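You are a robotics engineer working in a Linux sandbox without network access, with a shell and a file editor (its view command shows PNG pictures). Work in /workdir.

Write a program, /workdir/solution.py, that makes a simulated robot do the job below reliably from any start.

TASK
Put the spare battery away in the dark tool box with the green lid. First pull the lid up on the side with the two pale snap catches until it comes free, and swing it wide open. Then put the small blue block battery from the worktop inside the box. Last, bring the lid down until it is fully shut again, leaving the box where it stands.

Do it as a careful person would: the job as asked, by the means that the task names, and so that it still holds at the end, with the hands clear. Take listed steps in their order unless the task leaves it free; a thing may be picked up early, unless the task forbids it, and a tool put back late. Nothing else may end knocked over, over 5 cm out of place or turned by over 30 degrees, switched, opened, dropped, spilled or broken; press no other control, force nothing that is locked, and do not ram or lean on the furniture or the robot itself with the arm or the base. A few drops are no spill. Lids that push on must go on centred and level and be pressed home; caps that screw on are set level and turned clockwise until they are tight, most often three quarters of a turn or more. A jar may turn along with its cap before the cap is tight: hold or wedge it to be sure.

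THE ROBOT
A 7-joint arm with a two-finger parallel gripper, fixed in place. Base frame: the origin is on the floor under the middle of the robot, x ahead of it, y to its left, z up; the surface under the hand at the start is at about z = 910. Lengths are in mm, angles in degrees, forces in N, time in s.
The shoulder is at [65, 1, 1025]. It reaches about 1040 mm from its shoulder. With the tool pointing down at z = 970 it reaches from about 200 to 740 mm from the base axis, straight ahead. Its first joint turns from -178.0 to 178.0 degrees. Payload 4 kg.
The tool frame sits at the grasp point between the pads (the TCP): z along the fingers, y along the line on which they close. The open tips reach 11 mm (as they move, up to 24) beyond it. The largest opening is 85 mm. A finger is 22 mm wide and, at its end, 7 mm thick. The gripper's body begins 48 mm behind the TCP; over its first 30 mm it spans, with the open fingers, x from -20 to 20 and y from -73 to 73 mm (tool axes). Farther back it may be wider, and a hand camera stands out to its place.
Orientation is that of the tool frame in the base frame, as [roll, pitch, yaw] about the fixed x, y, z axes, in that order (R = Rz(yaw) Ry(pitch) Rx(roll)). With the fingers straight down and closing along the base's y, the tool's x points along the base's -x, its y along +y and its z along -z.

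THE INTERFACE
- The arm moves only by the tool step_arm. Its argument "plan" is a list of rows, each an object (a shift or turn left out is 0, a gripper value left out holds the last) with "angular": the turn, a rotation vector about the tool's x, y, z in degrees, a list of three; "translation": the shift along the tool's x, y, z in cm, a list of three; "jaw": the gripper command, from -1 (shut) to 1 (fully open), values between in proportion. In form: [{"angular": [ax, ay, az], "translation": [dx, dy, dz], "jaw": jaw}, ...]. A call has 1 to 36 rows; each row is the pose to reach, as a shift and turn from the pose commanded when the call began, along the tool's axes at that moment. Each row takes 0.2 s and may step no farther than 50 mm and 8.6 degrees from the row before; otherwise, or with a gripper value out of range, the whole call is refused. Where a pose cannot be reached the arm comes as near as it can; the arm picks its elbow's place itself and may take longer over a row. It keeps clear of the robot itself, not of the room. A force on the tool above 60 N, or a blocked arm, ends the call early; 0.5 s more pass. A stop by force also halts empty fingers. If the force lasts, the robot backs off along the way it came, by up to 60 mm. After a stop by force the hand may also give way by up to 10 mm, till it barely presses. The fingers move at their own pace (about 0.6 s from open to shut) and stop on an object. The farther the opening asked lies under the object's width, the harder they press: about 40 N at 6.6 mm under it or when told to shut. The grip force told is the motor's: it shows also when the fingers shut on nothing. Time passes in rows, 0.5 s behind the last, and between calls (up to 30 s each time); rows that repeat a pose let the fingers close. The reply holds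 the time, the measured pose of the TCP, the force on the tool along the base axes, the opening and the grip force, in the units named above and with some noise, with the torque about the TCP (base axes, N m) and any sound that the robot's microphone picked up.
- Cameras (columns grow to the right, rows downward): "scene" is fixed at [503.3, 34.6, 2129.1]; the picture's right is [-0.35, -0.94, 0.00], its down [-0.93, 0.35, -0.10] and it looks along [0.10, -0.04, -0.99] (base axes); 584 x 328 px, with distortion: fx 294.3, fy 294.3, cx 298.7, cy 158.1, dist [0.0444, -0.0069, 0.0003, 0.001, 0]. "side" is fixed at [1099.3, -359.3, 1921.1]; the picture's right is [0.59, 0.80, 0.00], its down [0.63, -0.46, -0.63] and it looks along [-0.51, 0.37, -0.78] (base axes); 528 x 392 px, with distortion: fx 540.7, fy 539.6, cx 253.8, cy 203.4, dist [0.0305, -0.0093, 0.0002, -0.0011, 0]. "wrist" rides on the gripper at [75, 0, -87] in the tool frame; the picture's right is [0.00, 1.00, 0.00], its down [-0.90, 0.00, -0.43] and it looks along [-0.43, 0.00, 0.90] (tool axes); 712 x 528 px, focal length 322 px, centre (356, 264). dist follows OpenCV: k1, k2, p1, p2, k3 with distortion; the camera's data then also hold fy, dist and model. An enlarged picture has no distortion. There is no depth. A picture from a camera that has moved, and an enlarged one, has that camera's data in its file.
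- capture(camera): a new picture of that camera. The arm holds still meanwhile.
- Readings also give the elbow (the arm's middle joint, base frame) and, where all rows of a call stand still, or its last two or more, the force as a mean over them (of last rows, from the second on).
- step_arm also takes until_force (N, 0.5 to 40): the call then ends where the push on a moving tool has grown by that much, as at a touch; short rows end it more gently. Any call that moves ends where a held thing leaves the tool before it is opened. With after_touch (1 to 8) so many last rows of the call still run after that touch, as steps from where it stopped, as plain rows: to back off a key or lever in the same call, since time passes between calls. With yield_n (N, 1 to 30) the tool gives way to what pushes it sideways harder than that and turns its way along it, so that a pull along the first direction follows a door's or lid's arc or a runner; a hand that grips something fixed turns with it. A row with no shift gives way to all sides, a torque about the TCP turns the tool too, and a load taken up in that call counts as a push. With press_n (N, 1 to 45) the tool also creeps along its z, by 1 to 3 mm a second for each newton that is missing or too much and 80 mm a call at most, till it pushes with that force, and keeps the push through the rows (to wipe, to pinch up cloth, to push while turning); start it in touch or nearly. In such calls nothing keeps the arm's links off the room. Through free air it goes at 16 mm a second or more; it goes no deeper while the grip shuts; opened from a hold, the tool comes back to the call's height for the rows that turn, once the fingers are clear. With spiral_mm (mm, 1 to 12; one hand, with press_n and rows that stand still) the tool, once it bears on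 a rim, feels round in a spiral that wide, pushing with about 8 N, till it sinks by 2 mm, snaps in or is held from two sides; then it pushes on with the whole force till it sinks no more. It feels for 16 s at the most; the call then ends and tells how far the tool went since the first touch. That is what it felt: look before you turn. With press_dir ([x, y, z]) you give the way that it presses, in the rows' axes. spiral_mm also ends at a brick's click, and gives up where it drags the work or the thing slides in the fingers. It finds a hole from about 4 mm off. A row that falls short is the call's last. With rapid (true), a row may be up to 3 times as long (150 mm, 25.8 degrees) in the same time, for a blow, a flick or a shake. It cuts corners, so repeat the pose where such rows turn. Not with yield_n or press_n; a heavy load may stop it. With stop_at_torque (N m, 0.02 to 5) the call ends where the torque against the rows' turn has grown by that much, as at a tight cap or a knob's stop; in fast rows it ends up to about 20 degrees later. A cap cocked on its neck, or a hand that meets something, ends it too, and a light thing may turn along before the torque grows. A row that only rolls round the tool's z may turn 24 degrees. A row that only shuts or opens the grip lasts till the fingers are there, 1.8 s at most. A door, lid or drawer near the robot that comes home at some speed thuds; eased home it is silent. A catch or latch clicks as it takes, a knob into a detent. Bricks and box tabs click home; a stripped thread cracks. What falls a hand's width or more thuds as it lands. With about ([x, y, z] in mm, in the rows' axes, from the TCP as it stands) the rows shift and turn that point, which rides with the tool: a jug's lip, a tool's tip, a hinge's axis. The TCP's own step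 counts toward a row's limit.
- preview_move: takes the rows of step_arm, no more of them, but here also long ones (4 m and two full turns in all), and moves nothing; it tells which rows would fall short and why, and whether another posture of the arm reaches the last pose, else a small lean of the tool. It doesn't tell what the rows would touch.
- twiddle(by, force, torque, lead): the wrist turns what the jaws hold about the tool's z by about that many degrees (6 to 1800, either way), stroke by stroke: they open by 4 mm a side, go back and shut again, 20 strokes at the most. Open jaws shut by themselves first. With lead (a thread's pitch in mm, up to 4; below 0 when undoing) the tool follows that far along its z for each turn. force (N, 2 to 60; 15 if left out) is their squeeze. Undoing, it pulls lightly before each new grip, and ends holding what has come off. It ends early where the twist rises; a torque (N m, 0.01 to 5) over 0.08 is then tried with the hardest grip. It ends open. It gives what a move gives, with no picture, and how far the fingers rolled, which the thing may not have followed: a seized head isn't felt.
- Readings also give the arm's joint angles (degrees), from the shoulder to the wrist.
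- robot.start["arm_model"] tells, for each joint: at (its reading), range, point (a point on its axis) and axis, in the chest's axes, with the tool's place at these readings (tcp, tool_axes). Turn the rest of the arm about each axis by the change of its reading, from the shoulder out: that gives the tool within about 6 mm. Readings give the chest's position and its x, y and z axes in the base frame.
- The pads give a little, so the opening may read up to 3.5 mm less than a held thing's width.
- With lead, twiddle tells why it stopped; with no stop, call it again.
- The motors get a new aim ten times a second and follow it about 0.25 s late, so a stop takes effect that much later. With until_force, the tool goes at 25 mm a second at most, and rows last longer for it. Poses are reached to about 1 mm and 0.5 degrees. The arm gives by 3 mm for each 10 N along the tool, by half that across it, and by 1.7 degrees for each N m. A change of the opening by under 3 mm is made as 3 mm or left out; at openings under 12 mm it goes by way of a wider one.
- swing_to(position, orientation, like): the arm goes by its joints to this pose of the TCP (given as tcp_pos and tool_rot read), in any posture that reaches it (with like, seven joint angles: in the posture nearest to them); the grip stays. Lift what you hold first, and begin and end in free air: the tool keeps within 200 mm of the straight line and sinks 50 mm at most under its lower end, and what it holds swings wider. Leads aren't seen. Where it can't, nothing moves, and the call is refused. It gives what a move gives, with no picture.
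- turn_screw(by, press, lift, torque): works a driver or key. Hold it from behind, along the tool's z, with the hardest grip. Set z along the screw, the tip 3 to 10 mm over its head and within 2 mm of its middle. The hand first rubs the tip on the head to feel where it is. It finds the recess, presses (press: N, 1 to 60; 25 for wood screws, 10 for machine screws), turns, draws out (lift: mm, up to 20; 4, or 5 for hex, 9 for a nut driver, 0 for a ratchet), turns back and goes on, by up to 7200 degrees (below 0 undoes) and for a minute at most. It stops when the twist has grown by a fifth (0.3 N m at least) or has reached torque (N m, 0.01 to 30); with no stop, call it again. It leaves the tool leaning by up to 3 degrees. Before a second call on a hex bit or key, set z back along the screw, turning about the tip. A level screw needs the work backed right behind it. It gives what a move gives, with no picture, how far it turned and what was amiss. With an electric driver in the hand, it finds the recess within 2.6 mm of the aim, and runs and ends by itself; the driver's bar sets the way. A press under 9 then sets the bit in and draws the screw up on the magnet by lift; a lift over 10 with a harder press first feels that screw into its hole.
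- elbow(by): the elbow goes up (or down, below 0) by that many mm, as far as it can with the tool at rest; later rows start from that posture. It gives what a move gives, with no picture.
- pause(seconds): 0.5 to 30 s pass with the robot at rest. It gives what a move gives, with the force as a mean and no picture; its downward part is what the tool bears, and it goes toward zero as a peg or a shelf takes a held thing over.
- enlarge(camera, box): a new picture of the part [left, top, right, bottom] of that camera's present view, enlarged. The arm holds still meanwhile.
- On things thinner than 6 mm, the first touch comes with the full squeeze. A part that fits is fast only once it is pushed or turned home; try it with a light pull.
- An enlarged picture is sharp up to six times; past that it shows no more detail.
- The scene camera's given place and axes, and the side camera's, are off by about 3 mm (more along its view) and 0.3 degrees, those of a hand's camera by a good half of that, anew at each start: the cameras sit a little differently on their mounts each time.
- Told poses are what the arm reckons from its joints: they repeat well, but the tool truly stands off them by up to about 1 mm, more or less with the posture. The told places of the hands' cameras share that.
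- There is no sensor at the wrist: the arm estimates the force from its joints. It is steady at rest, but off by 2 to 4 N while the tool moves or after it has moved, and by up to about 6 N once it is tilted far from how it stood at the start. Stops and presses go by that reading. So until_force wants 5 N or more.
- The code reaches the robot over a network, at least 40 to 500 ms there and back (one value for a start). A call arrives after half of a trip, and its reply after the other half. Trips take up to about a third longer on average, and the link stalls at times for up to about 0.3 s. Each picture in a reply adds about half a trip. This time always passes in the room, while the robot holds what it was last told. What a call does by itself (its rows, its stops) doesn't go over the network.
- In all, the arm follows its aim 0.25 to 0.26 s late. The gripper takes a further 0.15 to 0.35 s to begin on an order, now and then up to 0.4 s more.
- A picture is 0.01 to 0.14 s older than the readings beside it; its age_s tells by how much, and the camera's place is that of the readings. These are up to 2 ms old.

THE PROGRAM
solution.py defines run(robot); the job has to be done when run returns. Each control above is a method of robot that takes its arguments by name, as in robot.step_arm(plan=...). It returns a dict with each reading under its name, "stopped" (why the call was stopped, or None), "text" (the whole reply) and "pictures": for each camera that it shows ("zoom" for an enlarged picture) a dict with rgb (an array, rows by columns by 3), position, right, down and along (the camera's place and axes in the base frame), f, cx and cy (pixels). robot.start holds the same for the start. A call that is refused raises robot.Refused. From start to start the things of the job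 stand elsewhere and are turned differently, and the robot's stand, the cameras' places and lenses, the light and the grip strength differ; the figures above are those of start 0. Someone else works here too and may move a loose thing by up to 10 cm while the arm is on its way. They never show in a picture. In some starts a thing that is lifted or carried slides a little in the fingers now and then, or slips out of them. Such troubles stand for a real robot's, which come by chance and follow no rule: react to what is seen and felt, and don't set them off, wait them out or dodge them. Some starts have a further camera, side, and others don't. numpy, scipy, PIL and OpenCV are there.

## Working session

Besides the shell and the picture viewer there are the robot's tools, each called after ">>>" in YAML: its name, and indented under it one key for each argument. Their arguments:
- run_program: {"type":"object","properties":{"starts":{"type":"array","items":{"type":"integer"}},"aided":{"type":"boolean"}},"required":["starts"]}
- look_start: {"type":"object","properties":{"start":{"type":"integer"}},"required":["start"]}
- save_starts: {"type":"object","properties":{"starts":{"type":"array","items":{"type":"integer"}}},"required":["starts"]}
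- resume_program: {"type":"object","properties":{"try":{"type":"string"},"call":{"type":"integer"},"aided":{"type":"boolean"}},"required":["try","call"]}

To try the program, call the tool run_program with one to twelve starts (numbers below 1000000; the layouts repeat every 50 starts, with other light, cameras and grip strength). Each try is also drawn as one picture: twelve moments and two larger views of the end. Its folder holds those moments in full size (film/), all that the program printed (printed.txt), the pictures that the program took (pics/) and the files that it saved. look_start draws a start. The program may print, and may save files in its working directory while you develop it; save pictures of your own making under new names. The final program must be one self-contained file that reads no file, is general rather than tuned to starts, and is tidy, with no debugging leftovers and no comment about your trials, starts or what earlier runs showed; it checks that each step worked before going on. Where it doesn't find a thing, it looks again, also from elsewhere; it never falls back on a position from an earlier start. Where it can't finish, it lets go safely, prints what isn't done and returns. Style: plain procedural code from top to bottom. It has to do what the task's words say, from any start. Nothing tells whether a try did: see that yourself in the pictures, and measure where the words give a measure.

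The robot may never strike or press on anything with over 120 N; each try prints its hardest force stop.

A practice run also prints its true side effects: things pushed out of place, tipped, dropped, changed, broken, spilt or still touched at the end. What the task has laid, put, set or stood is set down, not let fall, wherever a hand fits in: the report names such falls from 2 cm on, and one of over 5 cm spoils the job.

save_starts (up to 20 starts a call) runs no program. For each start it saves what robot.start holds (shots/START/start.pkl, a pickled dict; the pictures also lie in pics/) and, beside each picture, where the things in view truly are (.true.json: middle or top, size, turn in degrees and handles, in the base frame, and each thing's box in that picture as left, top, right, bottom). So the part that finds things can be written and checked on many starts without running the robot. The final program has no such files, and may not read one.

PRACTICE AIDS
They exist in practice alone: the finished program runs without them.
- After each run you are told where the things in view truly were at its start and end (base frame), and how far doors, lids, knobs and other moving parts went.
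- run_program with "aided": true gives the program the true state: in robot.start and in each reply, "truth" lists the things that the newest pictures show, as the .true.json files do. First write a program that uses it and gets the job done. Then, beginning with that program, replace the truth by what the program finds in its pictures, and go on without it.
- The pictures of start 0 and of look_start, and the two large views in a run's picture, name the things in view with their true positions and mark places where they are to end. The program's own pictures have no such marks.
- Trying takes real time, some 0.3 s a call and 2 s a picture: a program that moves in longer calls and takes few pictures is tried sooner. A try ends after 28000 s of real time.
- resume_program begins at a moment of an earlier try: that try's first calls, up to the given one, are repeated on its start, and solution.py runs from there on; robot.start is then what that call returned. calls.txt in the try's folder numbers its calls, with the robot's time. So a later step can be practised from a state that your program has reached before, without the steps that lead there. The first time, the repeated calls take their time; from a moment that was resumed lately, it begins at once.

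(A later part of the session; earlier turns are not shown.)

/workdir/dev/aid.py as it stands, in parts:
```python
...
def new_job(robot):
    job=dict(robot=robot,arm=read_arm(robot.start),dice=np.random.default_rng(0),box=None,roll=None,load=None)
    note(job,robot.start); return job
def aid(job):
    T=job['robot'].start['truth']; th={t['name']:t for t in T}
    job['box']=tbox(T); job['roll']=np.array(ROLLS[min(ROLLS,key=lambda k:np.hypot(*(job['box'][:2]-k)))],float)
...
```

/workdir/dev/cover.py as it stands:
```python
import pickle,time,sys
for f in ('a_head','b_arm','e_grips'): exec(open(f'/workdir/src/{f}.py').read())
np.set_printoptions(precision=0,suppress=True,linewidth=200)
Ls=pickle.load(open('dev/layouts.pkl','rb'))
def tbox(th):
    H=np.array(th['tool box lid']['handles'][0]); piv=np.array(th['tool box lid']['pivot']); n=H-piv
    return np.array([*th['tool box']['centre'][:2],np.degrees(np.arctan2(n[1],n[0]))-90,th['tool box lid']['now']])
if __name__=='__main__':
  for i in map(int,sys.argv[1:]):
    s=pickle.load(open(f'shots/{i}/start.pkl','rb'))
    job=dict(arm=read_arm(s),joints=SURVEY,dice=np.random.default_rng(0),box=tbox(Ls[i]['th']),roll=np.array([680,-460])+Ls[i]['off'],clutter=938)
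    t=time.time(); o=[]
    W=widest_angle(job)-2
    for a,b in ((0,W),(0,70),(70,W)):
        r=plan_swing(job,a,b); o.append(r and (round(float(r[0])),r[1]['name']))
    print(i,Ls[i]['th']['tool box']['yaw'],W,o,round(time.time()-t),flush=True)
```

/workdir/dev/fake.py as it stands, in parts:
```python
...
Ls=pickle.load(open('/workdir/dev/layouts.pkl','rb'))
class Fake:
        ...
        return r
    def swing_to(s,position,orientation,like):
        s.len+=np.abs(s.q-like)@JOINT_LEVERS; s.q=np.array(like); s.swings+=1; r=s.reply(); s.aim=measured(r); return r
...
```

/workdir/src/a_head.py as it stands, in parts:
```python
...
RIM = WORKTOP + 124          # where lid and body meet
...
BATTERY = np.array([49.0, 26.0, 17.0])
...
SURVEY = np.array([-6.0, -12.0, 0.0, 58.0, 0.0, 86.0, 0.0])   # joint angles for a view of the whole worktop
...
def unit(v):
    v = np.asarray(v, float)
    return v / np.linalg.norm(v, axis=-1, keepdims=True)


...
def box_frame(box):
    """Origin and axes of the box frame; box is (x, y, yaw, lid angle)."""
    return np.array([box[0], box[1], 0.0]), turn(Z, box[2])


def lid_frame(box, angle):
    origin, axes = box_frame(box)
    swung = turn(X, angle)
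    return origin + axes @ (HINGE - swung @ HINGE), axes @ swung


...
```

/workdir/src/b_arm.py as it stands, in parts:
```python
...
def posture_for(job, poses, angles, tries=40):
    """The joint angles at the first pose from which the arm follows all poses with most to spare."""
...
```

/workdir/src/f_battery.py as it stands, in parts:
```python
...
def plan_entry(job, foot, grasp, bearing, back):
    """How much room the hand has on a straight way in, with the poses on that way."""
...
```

```bash
cd /workdir; python dev/top.py 12 25 19 24 2 6 13 27 8 14; cat > /tmp/w2.py <<'EOF'
exec(open('/workdir/dev/fake.py').read())
for i in (12,25):
  r=Fake(i); job=new_job(r); aid(job); job['box'][3]=105; job['joints']=SURVEY
  b=Ls[i]['th']['new battery']; battery=dict(foot=np.array([*b['centre'][:2],910]),yaw=b['yaw'],size=BATTERY)
  o,A=box_frame(job['box']); print(i,(battery['foot']-o)@A,b['yaw']-job['box'][2])
  for ang in (105,71,0):
    job['box'][3]=ang; out=[]
    for quarter, pitch in itertools.product(range(4), (0, 15, 30, 45)):
        width = battery["size"][1 - quarter % 2]
        grasp = {"height": battery["size"][2], "width": width, "open": width + 16, "pitch": pitch,"bearing": battery["yaw"] + 90 * quarter}
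        gap, poses = plan_entry(job, battery["foot"], grasp, grasp["bearing"], 75)
        if gap>-10: out.append((quarter,pitch,round(gap),round(posture_for(job, poses, [ang] * len(poses))[1])))
    print(ang,out)
EOF
python /tmp/w2.py
```

```text
12 [ -21.8 -162.7  910. ] 23.16958004171005
105 [(1, 45, -4, 20)]
71 [(0, 45, 1, 0), (1, 45, 6, 20)]
0 [(0, 15, 3, 14), (0, 30, 13, 0), (0, 45, 5, 0), (1, 15, -6, 20), (1, 30, 16, 20), (1, 45, 6, 20), (2, 0, -7, 20), (3, 0, 3, 20)]
25 [  81.1 -163.8  910. ] 339.83041995828995
105 [(1, 45, -2, 0)]
71 [(1, 45, 6, 0), (2, 45, -1, 20)]
0 [(0, 0, -7, 20), (1, 15, -6, 0), (1, 30, 16, 0), (1, 45, 6, 0), (2, 0, -7, 20), (2, 15, 2, 20), (2, 30, 11, 20), (2, 45, 5, 20), (3, 0, 4, 20)]
```

View /workdir/dev/t.png

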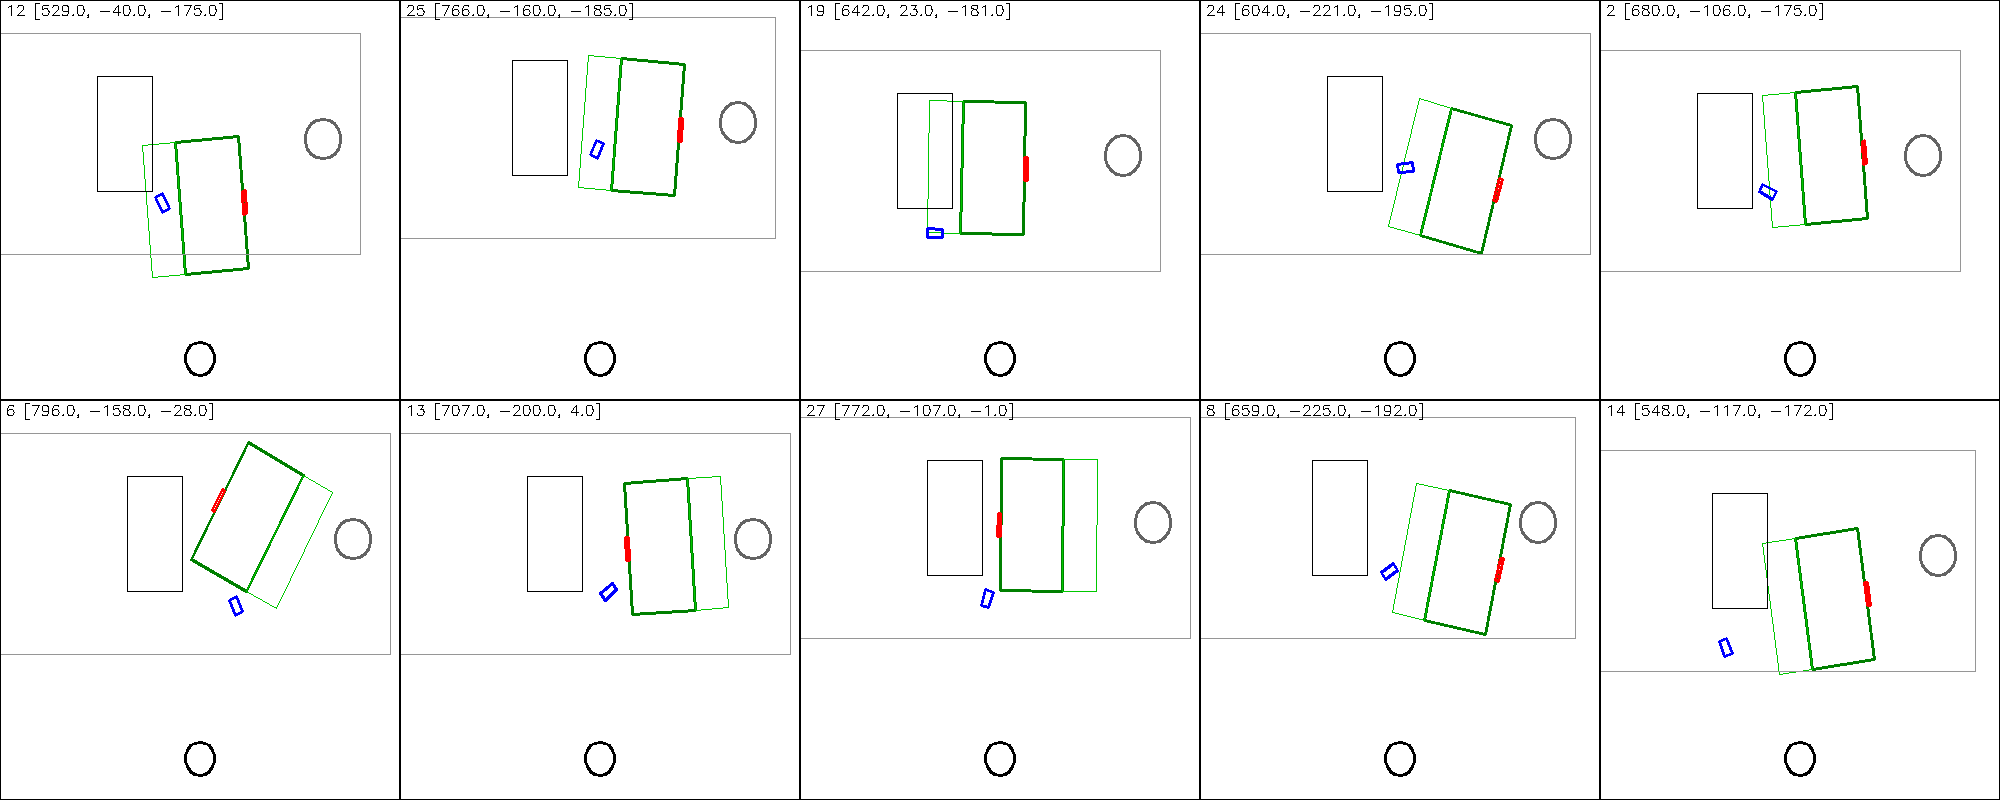

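```bash
cd /workdir; cat > src/d_seeing.py <<'EOF'
# ---------------------------------------------------------------- seeing

def project(picture, points):
    """Pixel places of points in a picture; what lies behind the camera lands far outside it."""
    local = (points - np.array(picture["position"])) @ np.array([picture[k] for k in ("right", "down", "along")]).T
    x, y = np.moveaxis(local[..., :2] / local[..., 2:].clip(1), -1, 0)
    k1, k2 = picture.get("dist", (0, 0))[:2]
    square = (x * x + y * y).clip(max=2)
    bend = 1 + k1 * square + k2 * square ** 2
    return np.stack([picture["cx"] + picture["f"] * x * bend,
                     picture["cy"] + picture.get("fy", picture["f"]) * y * bend], axis=-1) - 0.5


def at_height(picture, pixels, height):
    """Where the rays through these pixels meet a level plane."""
    x = (pixels[..., 0] + 0.5 - picture["cx"]) / picture["f"]
    y = (pixels[..., 1] + 0.5 - picture["cy"]) / picture.get("fy", picture["f"])
    bend = 1 + picture.get("dist", (0,))[0] * (x * x + y * y) * 0.9
    rays = np.stack([x / bend, y / bend, np.ones_like(x)], -1) @ [picture[k] for k in ("right", "down", "along")]
    return picture["position"] + rays * (height - picture["position"][2]) / rays[..., 2:].clip(max=-0.01)


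def colours(picture):
    return np.moveaxis(cv2.GaussianBlur(np.asarray(picture["rgb"], np.float32), (0, 0), 0.7), 2, 0)


def patches(mask, least):
    """The outlines of the mask's connected parts of at least that many pixels."""
    found = cv2.findContours(mask.astype(np.uint8), cv2.RETR_EXTERNAL, cv2.CHAIN_APPROX_NONE)[0]
    return [outline[:, 0] for outline in found if cv2.contourArea(outline) >= least]


def beyond_hull(pixels, corners):
    """How far each pixel lies outside the convex hull of the corners; inside counts below zero."""
    hull = corners[cv2.convexHull(corners.astype(np.float32), returnPoints=False)[:, 0]]
    normals = unit((np.roll(hull, -1, axis=0) - hull)[:, ::-1] * (1, -1))
    return (pixels @ normals.T - (hull * normals).sum(1)).max(1)


def lid_outline(picture):
    """Pixels on the rim of the largest green patch, less those that a hollow or the frame's edge makes."""
    red, green, blue = colours(picture)
    excess = green - np.maximum(red, blue * 0.9)
    mask = cv2.morphologyEx((excess > 3 + 0.1 * green).astype(np.uint8), cv2.MORPH_OPEN, np.ones((3, 3)))
    outlines = patches(mask, 500)
    if not outlines:
        return np.zeros((0, 2))
    outline = max(outlines, key=lambda o: (excess * cv2.fillPoly(np.zeros_like(mask), [o], 1)).sum()).astype(float)
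    framed = (outline > 1).all(1) & (outline < np.array(mask.shape[::-1]) - 2).all(1)
    return outline[framed & (beyond_hull(outline, outline) > -3)][::3]


EOF
cat > dev/shape.py <<'EOF'
exec(open('/workdir/dev/fake.py').read())
data=[]
for f in sorted(glob.glob('runs/01[23]_*/out.pkl')):
    for e in pickle.load(open(f,'rb')):
        if e['tag']!='inside':
            try: data.append((f[5:-8],e['tag'],e['pic'],tbox(e['truth'])))
            except KeyError: pass
def shape(p):
    a0,b0,z1,a1,b1,z2,s,r0,r1,zr=p
    lv=[(a0,b0,zr,r0)]+[(a1-s*(1-np.cos(t)),b1-s*(1-np.cos(t)),z1+(z2-z1)*np.sin(t),r1) for t in np.radians([0,22,45,68,90])]
    t=np.radians(np.linspace(0,90,5))
    return np.array([[sx*(a-r+r*np.cos(k)),sy*(b-r+r*np.sin(k)),RIM+z] for a,b,z,r in lv for k in t for sx in(1,-1) for sy in (1,-1)])
use=[]
for run,tag,pic,b in data:
    o=lid_outline(pic)
    if len(o)>100: use.append((run,tag,pic,b,o))
p0=np.array([200,104,35,196,100,52,15,12,15,0.])
def res1(P,pic,b,o):
    O,A=lid_frame(b,b[3]); return (beyond_hull(o,project(pic,O+P@A.T))+0.5)
def res(x):
    P=shape(x[:10]); out=[]
    for k,(run,tag,pic,b,o) in enumerate(use):
        d=x[10+3*k:13+3*k]; out+= [res1(P,pic,b+[*d,0],o),d*(1,1,3)]
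    return np.concatenate(out)
use=[u for u in use if np.median(np.abs(res1(shape(p0),*u[2:])))<6]
r=least_squares(res,np.r_[p0,np.zeros(3*len(use))],loss='cauchy',f_scale=0.8,diff_step=None,max_nfev=30)
print(r.x[:10].round(1)); P=shape(r.x[:10]); tiles=[]
for k,(run,tag,pic,b,o) in enumerate(use):
    d=r.x[10+3*k:13+3*k]; e=res1(P,pic,b+[*d,0],o); print(run,tag,b.round(1),d.round(1),len(o),(np.abs(e)<1).mean().round(2),np.median(e).round(2))
    im=np.array(pic['rgb'])[...,::-1].copy()
    for q,v in zip(o,e): cv2.circle(im,tuple(q.astype(int)),1,(0,255,255) if abs(v)<1 else (0,0,255) if v>0 else (255,0,0),-1)
    tiles.append(im[:350])
tiles=tiles[:15]
while len(tiles)%3: tiles.append(tiles[0]*0)
cv2.imwrite('dev/t.png',np.vstack([np.hstack(tiles[k:k+3]) for k in range(0,len(tiles),3)]))
EOF
python dev/shape.py
```

```text
[195.6  99.2  34.4 198.1 101.7  52.6  12.4   0.1  13.5  -2.5]
012_start17 survey [ 741. -114.   30.   -0.] [ 4.6 -2.4 -0.1] 144 0.67 -0.21
012_start22 survey [ 725.  -208.  -163.4   -0. ] [ 3.4  3.4 -0.2] 211 0.9 -0.08
012_start22 front [ 725.  -208.  -163.4   -0. ] [ 7.   1.5 -0.6] 200 0.63 -0.43
012_start22 back [ 725.  -208.  -163.4   -0. ] [ 0.4  0.9 -0.5] 256 0.59 -0.71
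012_start22 half [ 725.  -208.  -163.1   70. ] [ 0.2  2.3 -0.5] 192 0.68 0.28
012_start22 open [ 725.  -208.  -163.1  105. ] [ 0.1  8.  -0.9] 145 0.48 -0.18
012_start26 survey [ 667.  -150.   -14.7   -0. ] [-0.2 -1.4  0. ] 214 0.91 -0.06
012_start29 survey [ 599. -173. -157.   -0.] [ 0.1 -1.4  0.2] 270 0.86 0.45
012_start29 front [ 599. -173. -157.   -0.] [ 2.8 -1.  -0. ] 204 0.75 -0.29
012_start29 back [ 599. -173. -157.   -0.] [ 1.7 -2.4 -0.3] 338 0.58 0.76
013_start10 survey [ 491.  -167.  -265.2   -0. ] [-3.1 -2.9  0.2] 255 0.91 0.03
013_start10 front [ 491.  -167.  -265.2   -0. ] [-1.1 -2.4  0.2] 235 0.84 -0.05
013_start10 back [ 491.  -167.  -265.2   -0. ] [ 2.1 -1.6  0. ] 160 0.76 0.2
013_start10 half [ 492.  -167.  -265.1   69.7] [ 2.4  3.7 -0.3] 273 0.67 0.41
013_start10 open [ 492.  -167.  -265.1  105. ] [-2.  -1.5  0. ] 247 0.74 -0.11
013_start17 survey [ 741. -114.   30.   -0.] [ 4.3 -2.6 -0.2] 141 0.65 -0.15
013_start17 front [ 741. -114.   30.   -0.] [ 0.5 -0.2 -0. ] 285 0.8 -0.19
013_start17 back [ 741. -114.   30.   -0.] [ 4.2 -2.9  0.2] 219 0.74 0.5
013_start17 half [ 742.  -115.    29.9   67.7] [ 1.8  2.1 -0. ] 202 0.63 -0.22
013_start17 open [ 742.  -115.    29.9  105. ] [ 1.1 -2.  -0.1] 245 0.58 0.5
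013_start26 survey [ 667.  -150.   -14.7   -0. ] [-0.2 -1.4  0. ] 214 0.92 -0.06
013_start26 front [ 667.  -150.   -14.7   -0. ] [-1.2 -3.6  0.1] 218 0.76 -0.05
013_start26 back [ 667.  -150.   -14.7   -0. ] [-1.6 -0.7 -0. ] 276 0.97 -0.04
013_start26 open [ 667.  -150.   -14.7  104.2] [-1.2 -1.4  0.2] 192 0.76 -0.21
013_start28 survey [ 557.  -175.  -169.7   -0. ] [ 1.4 -1.2  0.1] 246 0.83 -0.18
013_start28 front [ 557.  -175.  -169.7   -0. ] [3.5 4.5 0.3] 101 0.82 -0.01
013_start28 back [ 557.  -175.  -169.7   -0. ] [ 0.9 -4.3 -0.3] 277 0.71 -0.54
013_start28 open [ 557.  -175.  -169.7  105. ] [4.9 2.2 1.2] 215 0.63 -0.53
013_start4 survey [ 500.  -240.    80.2   -0. ] [-4.2 -3.1 -1. ] 171 0.74 0.23
013_start4 front [ 500.  -240.    80.2   -0. ] [-4.3 -3.1 -0.9] 172 0.75 0.25
013_start4 back [ 500.  -240.    80.2   -0. ] [-4.2 -3.1 -1. ] 170 0.74 0.23
013_start4 open [ 500.  -240.    80.3  105. ] [ 4.1 -0.5 -0.1] 246 0.55 0.27
```

View /workdir/dev/t.png

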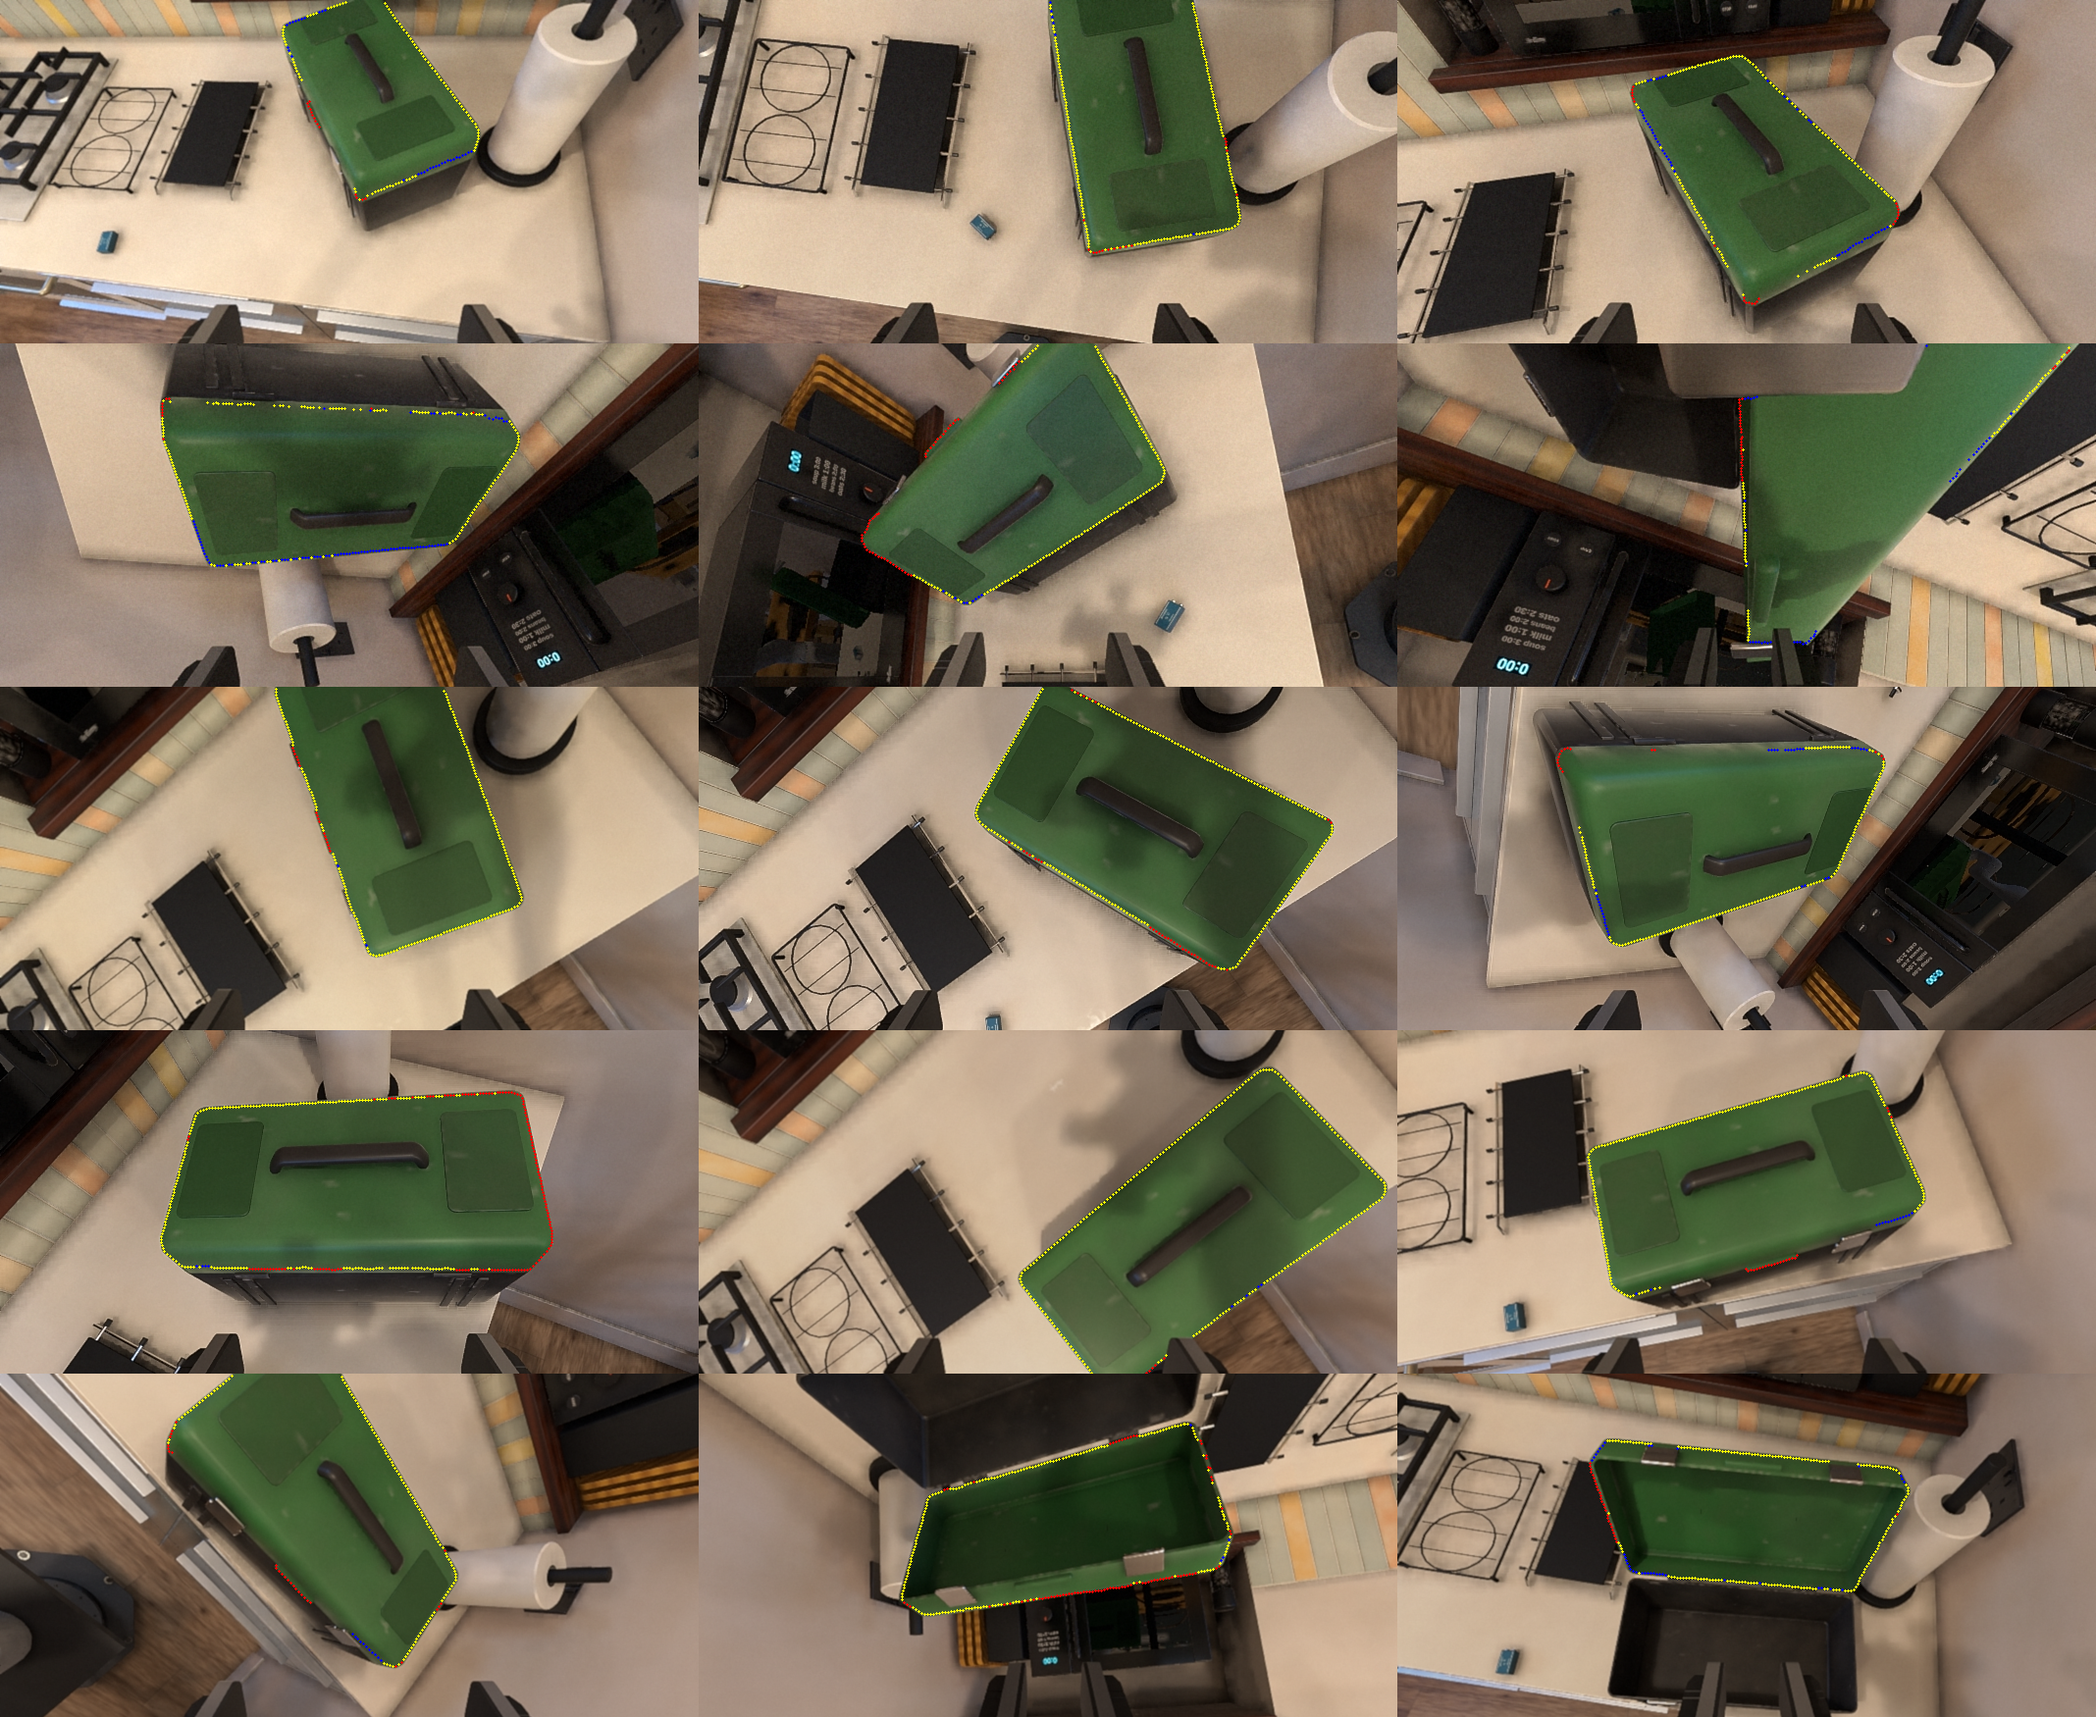

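```bash
cd /workdir && ls -la . src dev && cat src/a_head.py src/b_arm.py
```

```text
.:
total 60
drwxr-xr-x  8 agent agent  4096 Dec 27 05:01 .
drwxr-xr-x 22 root  root   4096 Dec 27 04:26 ..
drwxr-xr-x  2 agent agent  4096 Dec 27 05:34 dev
drwxr-xr-x  2 agent agent  4096 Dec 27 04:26 pics
drwxr-xr-x 20 agent agent  4096 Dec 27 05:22 runs
drwxr-xr-x 32 agent agent  4096 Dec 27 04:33 shots
-rw-r--r--  1 agent agent 25541 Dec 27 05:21 solution.py
drwxr-xr-x  2 agent agent  4096 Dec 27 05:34 src
drwxr-xr-x  3 agent agent  4096 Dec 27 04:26 start0

dev:
total 16392
drwxr-xr-x 2 agent agent    4096 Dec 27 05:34 .
drwxr-xr-x 8 agent agent    4096 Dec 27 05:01 ..
-rw-r--r-- 1 agent agent    2443 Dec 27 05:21 aid.py
-rw-r--r-- 1 agent agent     949 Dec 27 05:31 cover.py
-rw-r--r-- 1 agent agent     916 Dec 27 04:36 e1.py
-rw-r--r-- 1 agent agent    1017 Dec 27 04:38 e2.py
-rw-r--r-- 1 agent agent     635 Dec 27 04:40 e3.py
-rw-r--r-- 1 agent agent    1038 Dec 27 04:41 e4.py
-rw-r--r-- 1 agent agent     582 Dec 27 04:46 e5.py
-rw-r--r-- 1 agent agent    1051 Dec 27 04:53 e6.py
-rw-r--r-- 1 agent agent    1690 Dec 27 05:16 f1.py
-rw-r--r-- 1 agent agent    1659 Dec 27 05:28 fake.py
-rw-r--r-- 1 agent agent    5125 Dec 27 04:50 feas.py
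-rw-r--r-- 1 agent agent     979 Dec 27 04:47 grid.py
-rw-r--r-- 1 agent agent    1651 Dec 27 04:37 kin.py
-rw-r--r-- 1 agent agent   23049 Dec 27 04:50 layouts.pkl
-rw-r--r-- 1 agent agent    4379 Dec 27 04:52 lib.py
-rw-r--r-- 1 agent agent 4062009 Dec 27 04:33 m_scene0.png
-rw-r--r-- 1 agent agent 4176575 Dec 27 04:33 m_scene1.png
-rw-r--r-- 1 agent agent 3097853 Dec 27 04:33 m_side0.png
-rwxr-xr-x 1 agent agent      72 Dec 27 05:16 mk.sh
-rw-r--r-- 1 agent agent     564 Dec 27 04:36 mont.py
-rw-r--r-- 1 agent agent     630 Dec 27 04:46 ns.py
-rw-r--r-- 1 agent agent    1157 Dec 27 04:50 offs.py
-rw-r--r-- 1 agent agent    1088 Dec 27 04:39 ov.py
-rw-r--r-- 1 agent agent     862 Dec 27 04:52 plan0.py
-rw-r--r-- 1 agent agent    1124 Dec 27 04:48 rect.py
-rw-r--r-- 1 agent agent    1842 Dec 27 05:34 shape.py
-rw-r--r-- 1 agent agent     689 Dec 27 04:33 summ.py
-rw-r--r-- 1 agent agent 5287973 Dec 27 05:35 t.png
-rw-r--r-- 1 agent agent    1559 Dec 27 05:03 top.py
-rw-r--r-- 1 agent agent    2394 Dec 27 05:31 why.py
-rw-r--r-- 1 agent agent    1048 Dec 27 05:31 why2.py
-rw-r--r-- 1 agent agent    1644 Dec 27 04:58 wire.py

src:
total 40
drwxr-xr-x 2 agent agent 4096 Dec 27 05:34 .
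drwxr-xr-x 8 agent agent 4096 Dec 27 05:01 ..
-rw-r--r-- 1 agent agent 3201 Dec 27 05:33 a_head.py
-rw-r--r-- 1 agent agent 7620 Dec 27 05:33 b_arm.py
-rw-r--r-- 1 agent agent 7569 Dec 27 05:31 c_motion.py
-rw-r--r-- 1 agent agent 2693 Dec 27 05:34 d_seeing.py
-rw-r--r-- 1 agent agent 3585 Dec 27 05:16 e_grips.py
-rw-r--r-- 1 agent agent 3526 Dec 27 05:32 f_battery.py
"""Open the tool box by the lip between its catches, put the battery in, and shut it.

Lengths are in mm and angles in degrees. The box frame has x along the hinge, y toward
the catches and z up from the floor; the lid frame is the box frame turned with the lid.
"""
import itertools
import warnings

import cv2
import numpy as np
from scipy.optimize import least_squares
from scipy.spatial.transform import Rotation

X, Y, Z = np.eye(3)

WORKTOP = 910.0
CLUTTER = WORKTOP + 28      # trivets and the like stay below this
HINGE = np.array([0.0, -106.0, WORKTOP + 124])
RIM = WORKTOP + 124          # where lid and body meet
BOX_FLOOR = WORKTOP + 4
LID_TOP = WORKTOP + 176
FACE = 104.0                 # y of the wall that carries the lip
LIP_Z = WORKTOP + 130
LIP_HALF = 35.0
LIP_THICK = 8.0
HANDLE_WIDTH = 22.0
BALANCE = 71.0               # the lid stands by itself at this angle
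WIDE = 105.0                 # the hinge's stop
BATTERY = np.array([49.0, 26.0, 17.0])
ROLL_RADIUS = 60.0
ROLL_TOP = WORKTOP + 246
POLE_TOP = WORKTOP + 330
CAMERA = np.array([75.0, 0.0, -87.0])
CAMERA_AXES = np.array([[0.0, 1.0, 0.0], [-0.903, 0.0, -0.43], [-0.43, 0.0, 0.903]])   # right, down, along
WRIST_LENGTH = 309.0
SURVEY = np.array([-6.0, -12.0, 0.0, 58.0, 0.0, 86.0, 0.0])   # joint angles for a view of the whole worktop
JOINT_LEVERS = np.array([11.0, 11.0, 8.0, 8.0, 4.5, 4.5, 2.0])   # mm the hand moves for a degree of each


# ---------------------------------------------------------------- geometry

def unit(v):
    v = np.asarray(v, float)
    return v / np.linalg.norm(v, axis=-1, keepdims=True)


def turn(axis, angle):
    return Rotation.from_rotvec(np.multiply.outer(angle, unit(axis)), degrees=True).as_matrix()


def heading(angle):
    return np.array([np.cos(np.radians(angle)), np.sin(np.radians(angle)), 0.0])


def tool_axes(along, closing):
    """The tool's axes with the fingers along one direction and closing along another."""
    z = unit(along)
    y = unit(closing - z * np.dot(closing, z))
    return np.stack([np.cross(y, z), y, z], axis=1)


def box_frame(box):
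    """Origin and axes of the box frame; box is (x, y, yaw, lid angle)."""
    return np.array([box[0], box[1], 0.0]), turn(Z, box[2])


def lid_frame(box, angle):
    origin, axes = box_frame(box)
    swung = turn(X, angle)
    return origin + axes @ (HINGE - swung @ HINGE), axes @ swung


def placed(frame, pose):
    return frame[0] + frame[1] @ pose[0], frame[1] @ pose[1]


def block_gap(points, low, high):
    out = np.maximum(np.asarray(low) - points, points - np.asarray(high))
    return np.linalg.norm(out.clip(0), axis=-1) + out.max(-1).clip(max=0)


def upright_gap(beside, above):
    return np.hypot(beside.clip(0), above.clip(0)) + np.maximum(beside, above).clip(max=0)


def post_gap(points, centre, radius, top):
    return upright_gap(np.linalg.norm(points[..., :2] - centre, axis=-1) - radius, points[..., 2] - top)


def block_edges(xs, ys, zs, step=16):
    lines = [np.linspace(a, b, int(np.ceil(abs(b - a) / step)) + 1) for a, b in (xs, ys, zs)]
    points = np.array(list(itertools.product(*lines)))
    return points[((points == points.min(0)) | (points == points.max(0))).sum(1) >= 2]


# ---------------------------------------------------------------- the arm and what is in its way

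def read_arm(start):
    model = start["arm_model"]
    axes, origin = np.array(start["chest axes"]).T, np.array(start["chest position"])
    return {"at": np.array(model["at"]), "range": np.array(model["range"]),
            "points": np.array(model["point"]) @ axes.T + origin,
            "axes": unit(np.array(model["axis"]) @ axes.T),
            "tcp": axes @ model["tcp"] + origin, "tool": axes @ np.array(model["tool_axes"]).T}


def forward(arm, joints):
    """TCP, tool axes, joint places and joint axes for each row of joint angles."""
    rot, shift = np.tile(np.eye(3), (len(joints), 1, 1)), np.zeros((len(joints), 3))
    places, axes = [], []
    for i in range(7):
        places.append(rot @ arm["points"][i] + shift)
        axes.append(rot @ arm["axes"][i])
        rot = rot @ turn(arm["axes"][i], joints[:, i] - arm["at"][i])
        shift = places[-1] - rot @ arm["points"][i]
    return rot @ arm["tcp"] + shift, rot @ arm["tool"], np.stack(places, 1), np.stack(axes, 1)


def inverse(arm, pose, joints, rounds):
    """Moves each row of joint angles the shortest way to the pose, as the arm itself does."""
    for _ in range(rounds):
        tcp, tool, places, axes = forward(arm, joints)
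        twist = Rotation.from_matrix(pose[1] @ tool.transpose(0, 2, 1)).as_rotvec()
        error = np.concatenate([pose[0] - tcp, 200 * twist], axis=1)
        miss = np.linalg.norm(error, axis=1)
        if miss.max() < 0.5:
            break
        jacobian = np.concatenate([np.cross(axes, tcp[:, None] - places), 200 * axes], axis=2)
        gram = jacobian.transpose(0, 2, 1) @ jacobian + 100 * np.eye(6)
        step = np.degrees(jacobian @ np.linalg.solve(gram, error[..., None]))[..., 0]
        step *= 20 / np.abs(step).max(1, keepdims=True).clip(20)
        joints = np.clip(joints + step, *arm["range"].T)
    return joints, miss < 1.5


def tip_reach(width):
    """How far the finger tips lie beyond the TCP at this opening."""
    return np.sqrt(57.2 ** 2 - (width / 2 - 6) ** 2) - 33.2


def finger_points(width):
    half, tip = width / 2, tip_reach(width)
    one = np.vstack([block_edges((-11, 11), (half, half + 7), (tip - 37, tip)),
                     block_edges((-7, 7), (half + 7, half + 12), (tip - 37, tip - 4), 40)])
    return np.vstack([one, one * (1, -1, 1)])


def hand_points(width):
    """The hand behind its fingers: links, palm, both cameras and the block opposite them."""
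    half, tip = width / 2, tip_reach(width)
    knuckle = np.array([0, half + 27, tip - 47])
    elbow = np.array([0, 66, -68 - 20 * (width / 85) ** 2])
    link = np.linspace(knuckle, elbow, 5)
    inner = np.linspace([0, half + 8, tip - 48], [0, 19, -78], 4)
    one = np.vstack([link + 13 * X, link - 13 * X, inner + 18 * X, inner - 18 * X])
    return np.vstack([one, one * (1, -1, 1),
                      block_edges((-20, 20), (-42, 42), (-100, -66), 42),
                      block_edges((-54, -31), (-15, 15), (-118, -82), 24),
                      block_edges((65, 97), (-13, 13), (-114, -82)),
                      block_edges((50, 78), (-47, 47), (-164, -137), 28)])


def room_gap(job, points):
    """Distance to the worktop, the kitchen roll, and the wall and shelves behind the roll."""
    roll = job["roll"]
    if roll is None:
        return block_gap(points, (300, -2000, 0), (2000, 2000, POLE_TOP))
    return np.minimum.reduce([
        block_gap(points, (roll[0] - 380, -2000, 0), (2000, 2000, CLUTTER)),
        post_gap(points, roll, ROLL_RADIUS + 5, ROLL_TOP + 5), post_gap(points, roll, 18, POLE_TOP + 5),
        points[..., 1] - (roll[1] - 118), roll[0] + 315 - points[..., 0]])


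def box_gap(box, angle, points):
    origin, axes = box_frame(box)
    body = (points - origin) @ axes
    origin, axes = lid_frame(box, angle)
    lid = (points - origin) @ axes
    body[..., 0], lid[..., 0] = np.abs(body[..., 0]), np.abs(lid[..., 0])
    outline = block_gap(body[..., :2], (-200, -FACE), (200, FACE))
    walls = upright_gap(np.maximum(outline, -15 - outline), body[..., 2] - RIM)
    return np.minimum.reduce([
        walls, block_gap(body, (98, 100, RIM - 30), (142, FACE + 6, RIM)),
        block_gap(lid, (-200, -FACE, RIM), (200, FACE, RIM + 28)),
        block_gap(lid, (-196, -99, RIM), (196, 99, LID_TOP)),
        block_gap(lid, (-72, -12, RIM), (72, 12, LID_TOP + 28)),
        block_gap(lid, (98, 100, RIM), (142, FACE + 6, RIM + 28))])


def stand_gap(points):
    """Distance to the robot's own plate, mast and mast head."""
    return np.minimum.reduce([block_gap(points, (-110, -170, 0), (190, 210, 750)),
                              post_gap(points, (-44, 164), 28, 1510),
                              block_gap(points, (-80, 88, 1505), (52, 245, 1605))])


def scene_gap(job, angle, points):
    if job["box"] is None:
        return np.minimum(room_gap(job, points), block_gap(points, (300, -2000, 0), (2000, 2000, POLE_TOP)))
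    return np.minimum(room_gap(job, points), box_gap(job["box"], angle, points))


def hand_gap(job, angle, pose, shape):
    """Least distance from the scene of the hand's points and of the round wrist behind them."""
    tcp, tool = np.reshape(pose[0], (-1, 1, 3)), np.reshape(pose[1], (-1, 3, 3))
    wrist = tcp + np.arange(-120, -250, -20)[:, None] * tool[:, None, :, 2]
    return np.minimum(scene_gap(job, angle, tcp + shape @ tool.transpose(0, 2, 1)).min(1),
                      scene_gap(job, angle, wrist).min(1) - 39)


def links_gap(job, angle, joints):
    """Least distance of the arm's links from the scene and from the robot itself."""
    tcp, _, places, _ = forward(job["arm"], joints)
    upper = np.linspace(places[:, 1], places[:, 3], 7, axis=1)
    fore = np.linspace(places[:, 3], places[:, 5], 8, axis=1)
    hand = np.linspace(places[:, 5], tcp, 6, axis=1)
    links = np.concatenate([upper[:, 2:], fore, hand[:, :2]], axis=1)
    outer = np.concatenate([fore[:, 5:], hand], axis=1)
    own = np.minimum.reduce([np.linalg.norm(hand[:, 2:, None] - upper[:, None], axis=-1).min((1, 2)) - 140,
                             np.minimum(post_gap(outer, (60, 0), 50, 1070), stand_gap(outer)).min(1) - 90,
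                             stand_gap(links).min(1) - 58])
    return np.minimum(scene_gap(job, angle, links).min(1) - 58, own + 10)


def posture_for(job, poses, angles, tries=40):
    """The joint angles at the first pose from which the arm follows all poses with most to spare."""
    arm, now = job["arm"], job["joints"]
    spread = np.array([60, 30, 70, 30, 170, 100, 170]) * job["dice"].uniform(-1, 1, (tries, 7))
    joints = np.vstack([now, np.array([0, 30, 0, 85, 0, 0, 0]) + spread])
    joints, reached = inverse(arm, poses[0], joints, 40)
    first = joints = joints[reached]
    spare = np.full(len(joints), 20.0)
    for pose, angle in zip(poses, angles):
        if not len(joints):
            break
        moved, reached = inverse(arm, pose, joints, 6)
        limits = np.minimum(moved - arm["range"][:, 0], arm["range"][:, 1] - moved)
        limits[:, 3] = np.minimum(limits[:, 3], moved[:, 3] - 12)
        spare = np.minimum.reduce([spare, limits.min(1), 35 - np.abs(moved - joints).max(1),
                                   links_gap(job, angle, moved) / 2])
        keep = reached & (spare > 3)
        first, joints, spare = first[keep], moved[keep], spare[keep]
    if not len(joints):
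        return None, 0.0
    best = np.argmax(spare - 0.02 * np.abs(first - now).sum(1) - 0.03 * np.abs(first[:, [0, 2]]).sum(1))
    return first[best], spare[best]
```

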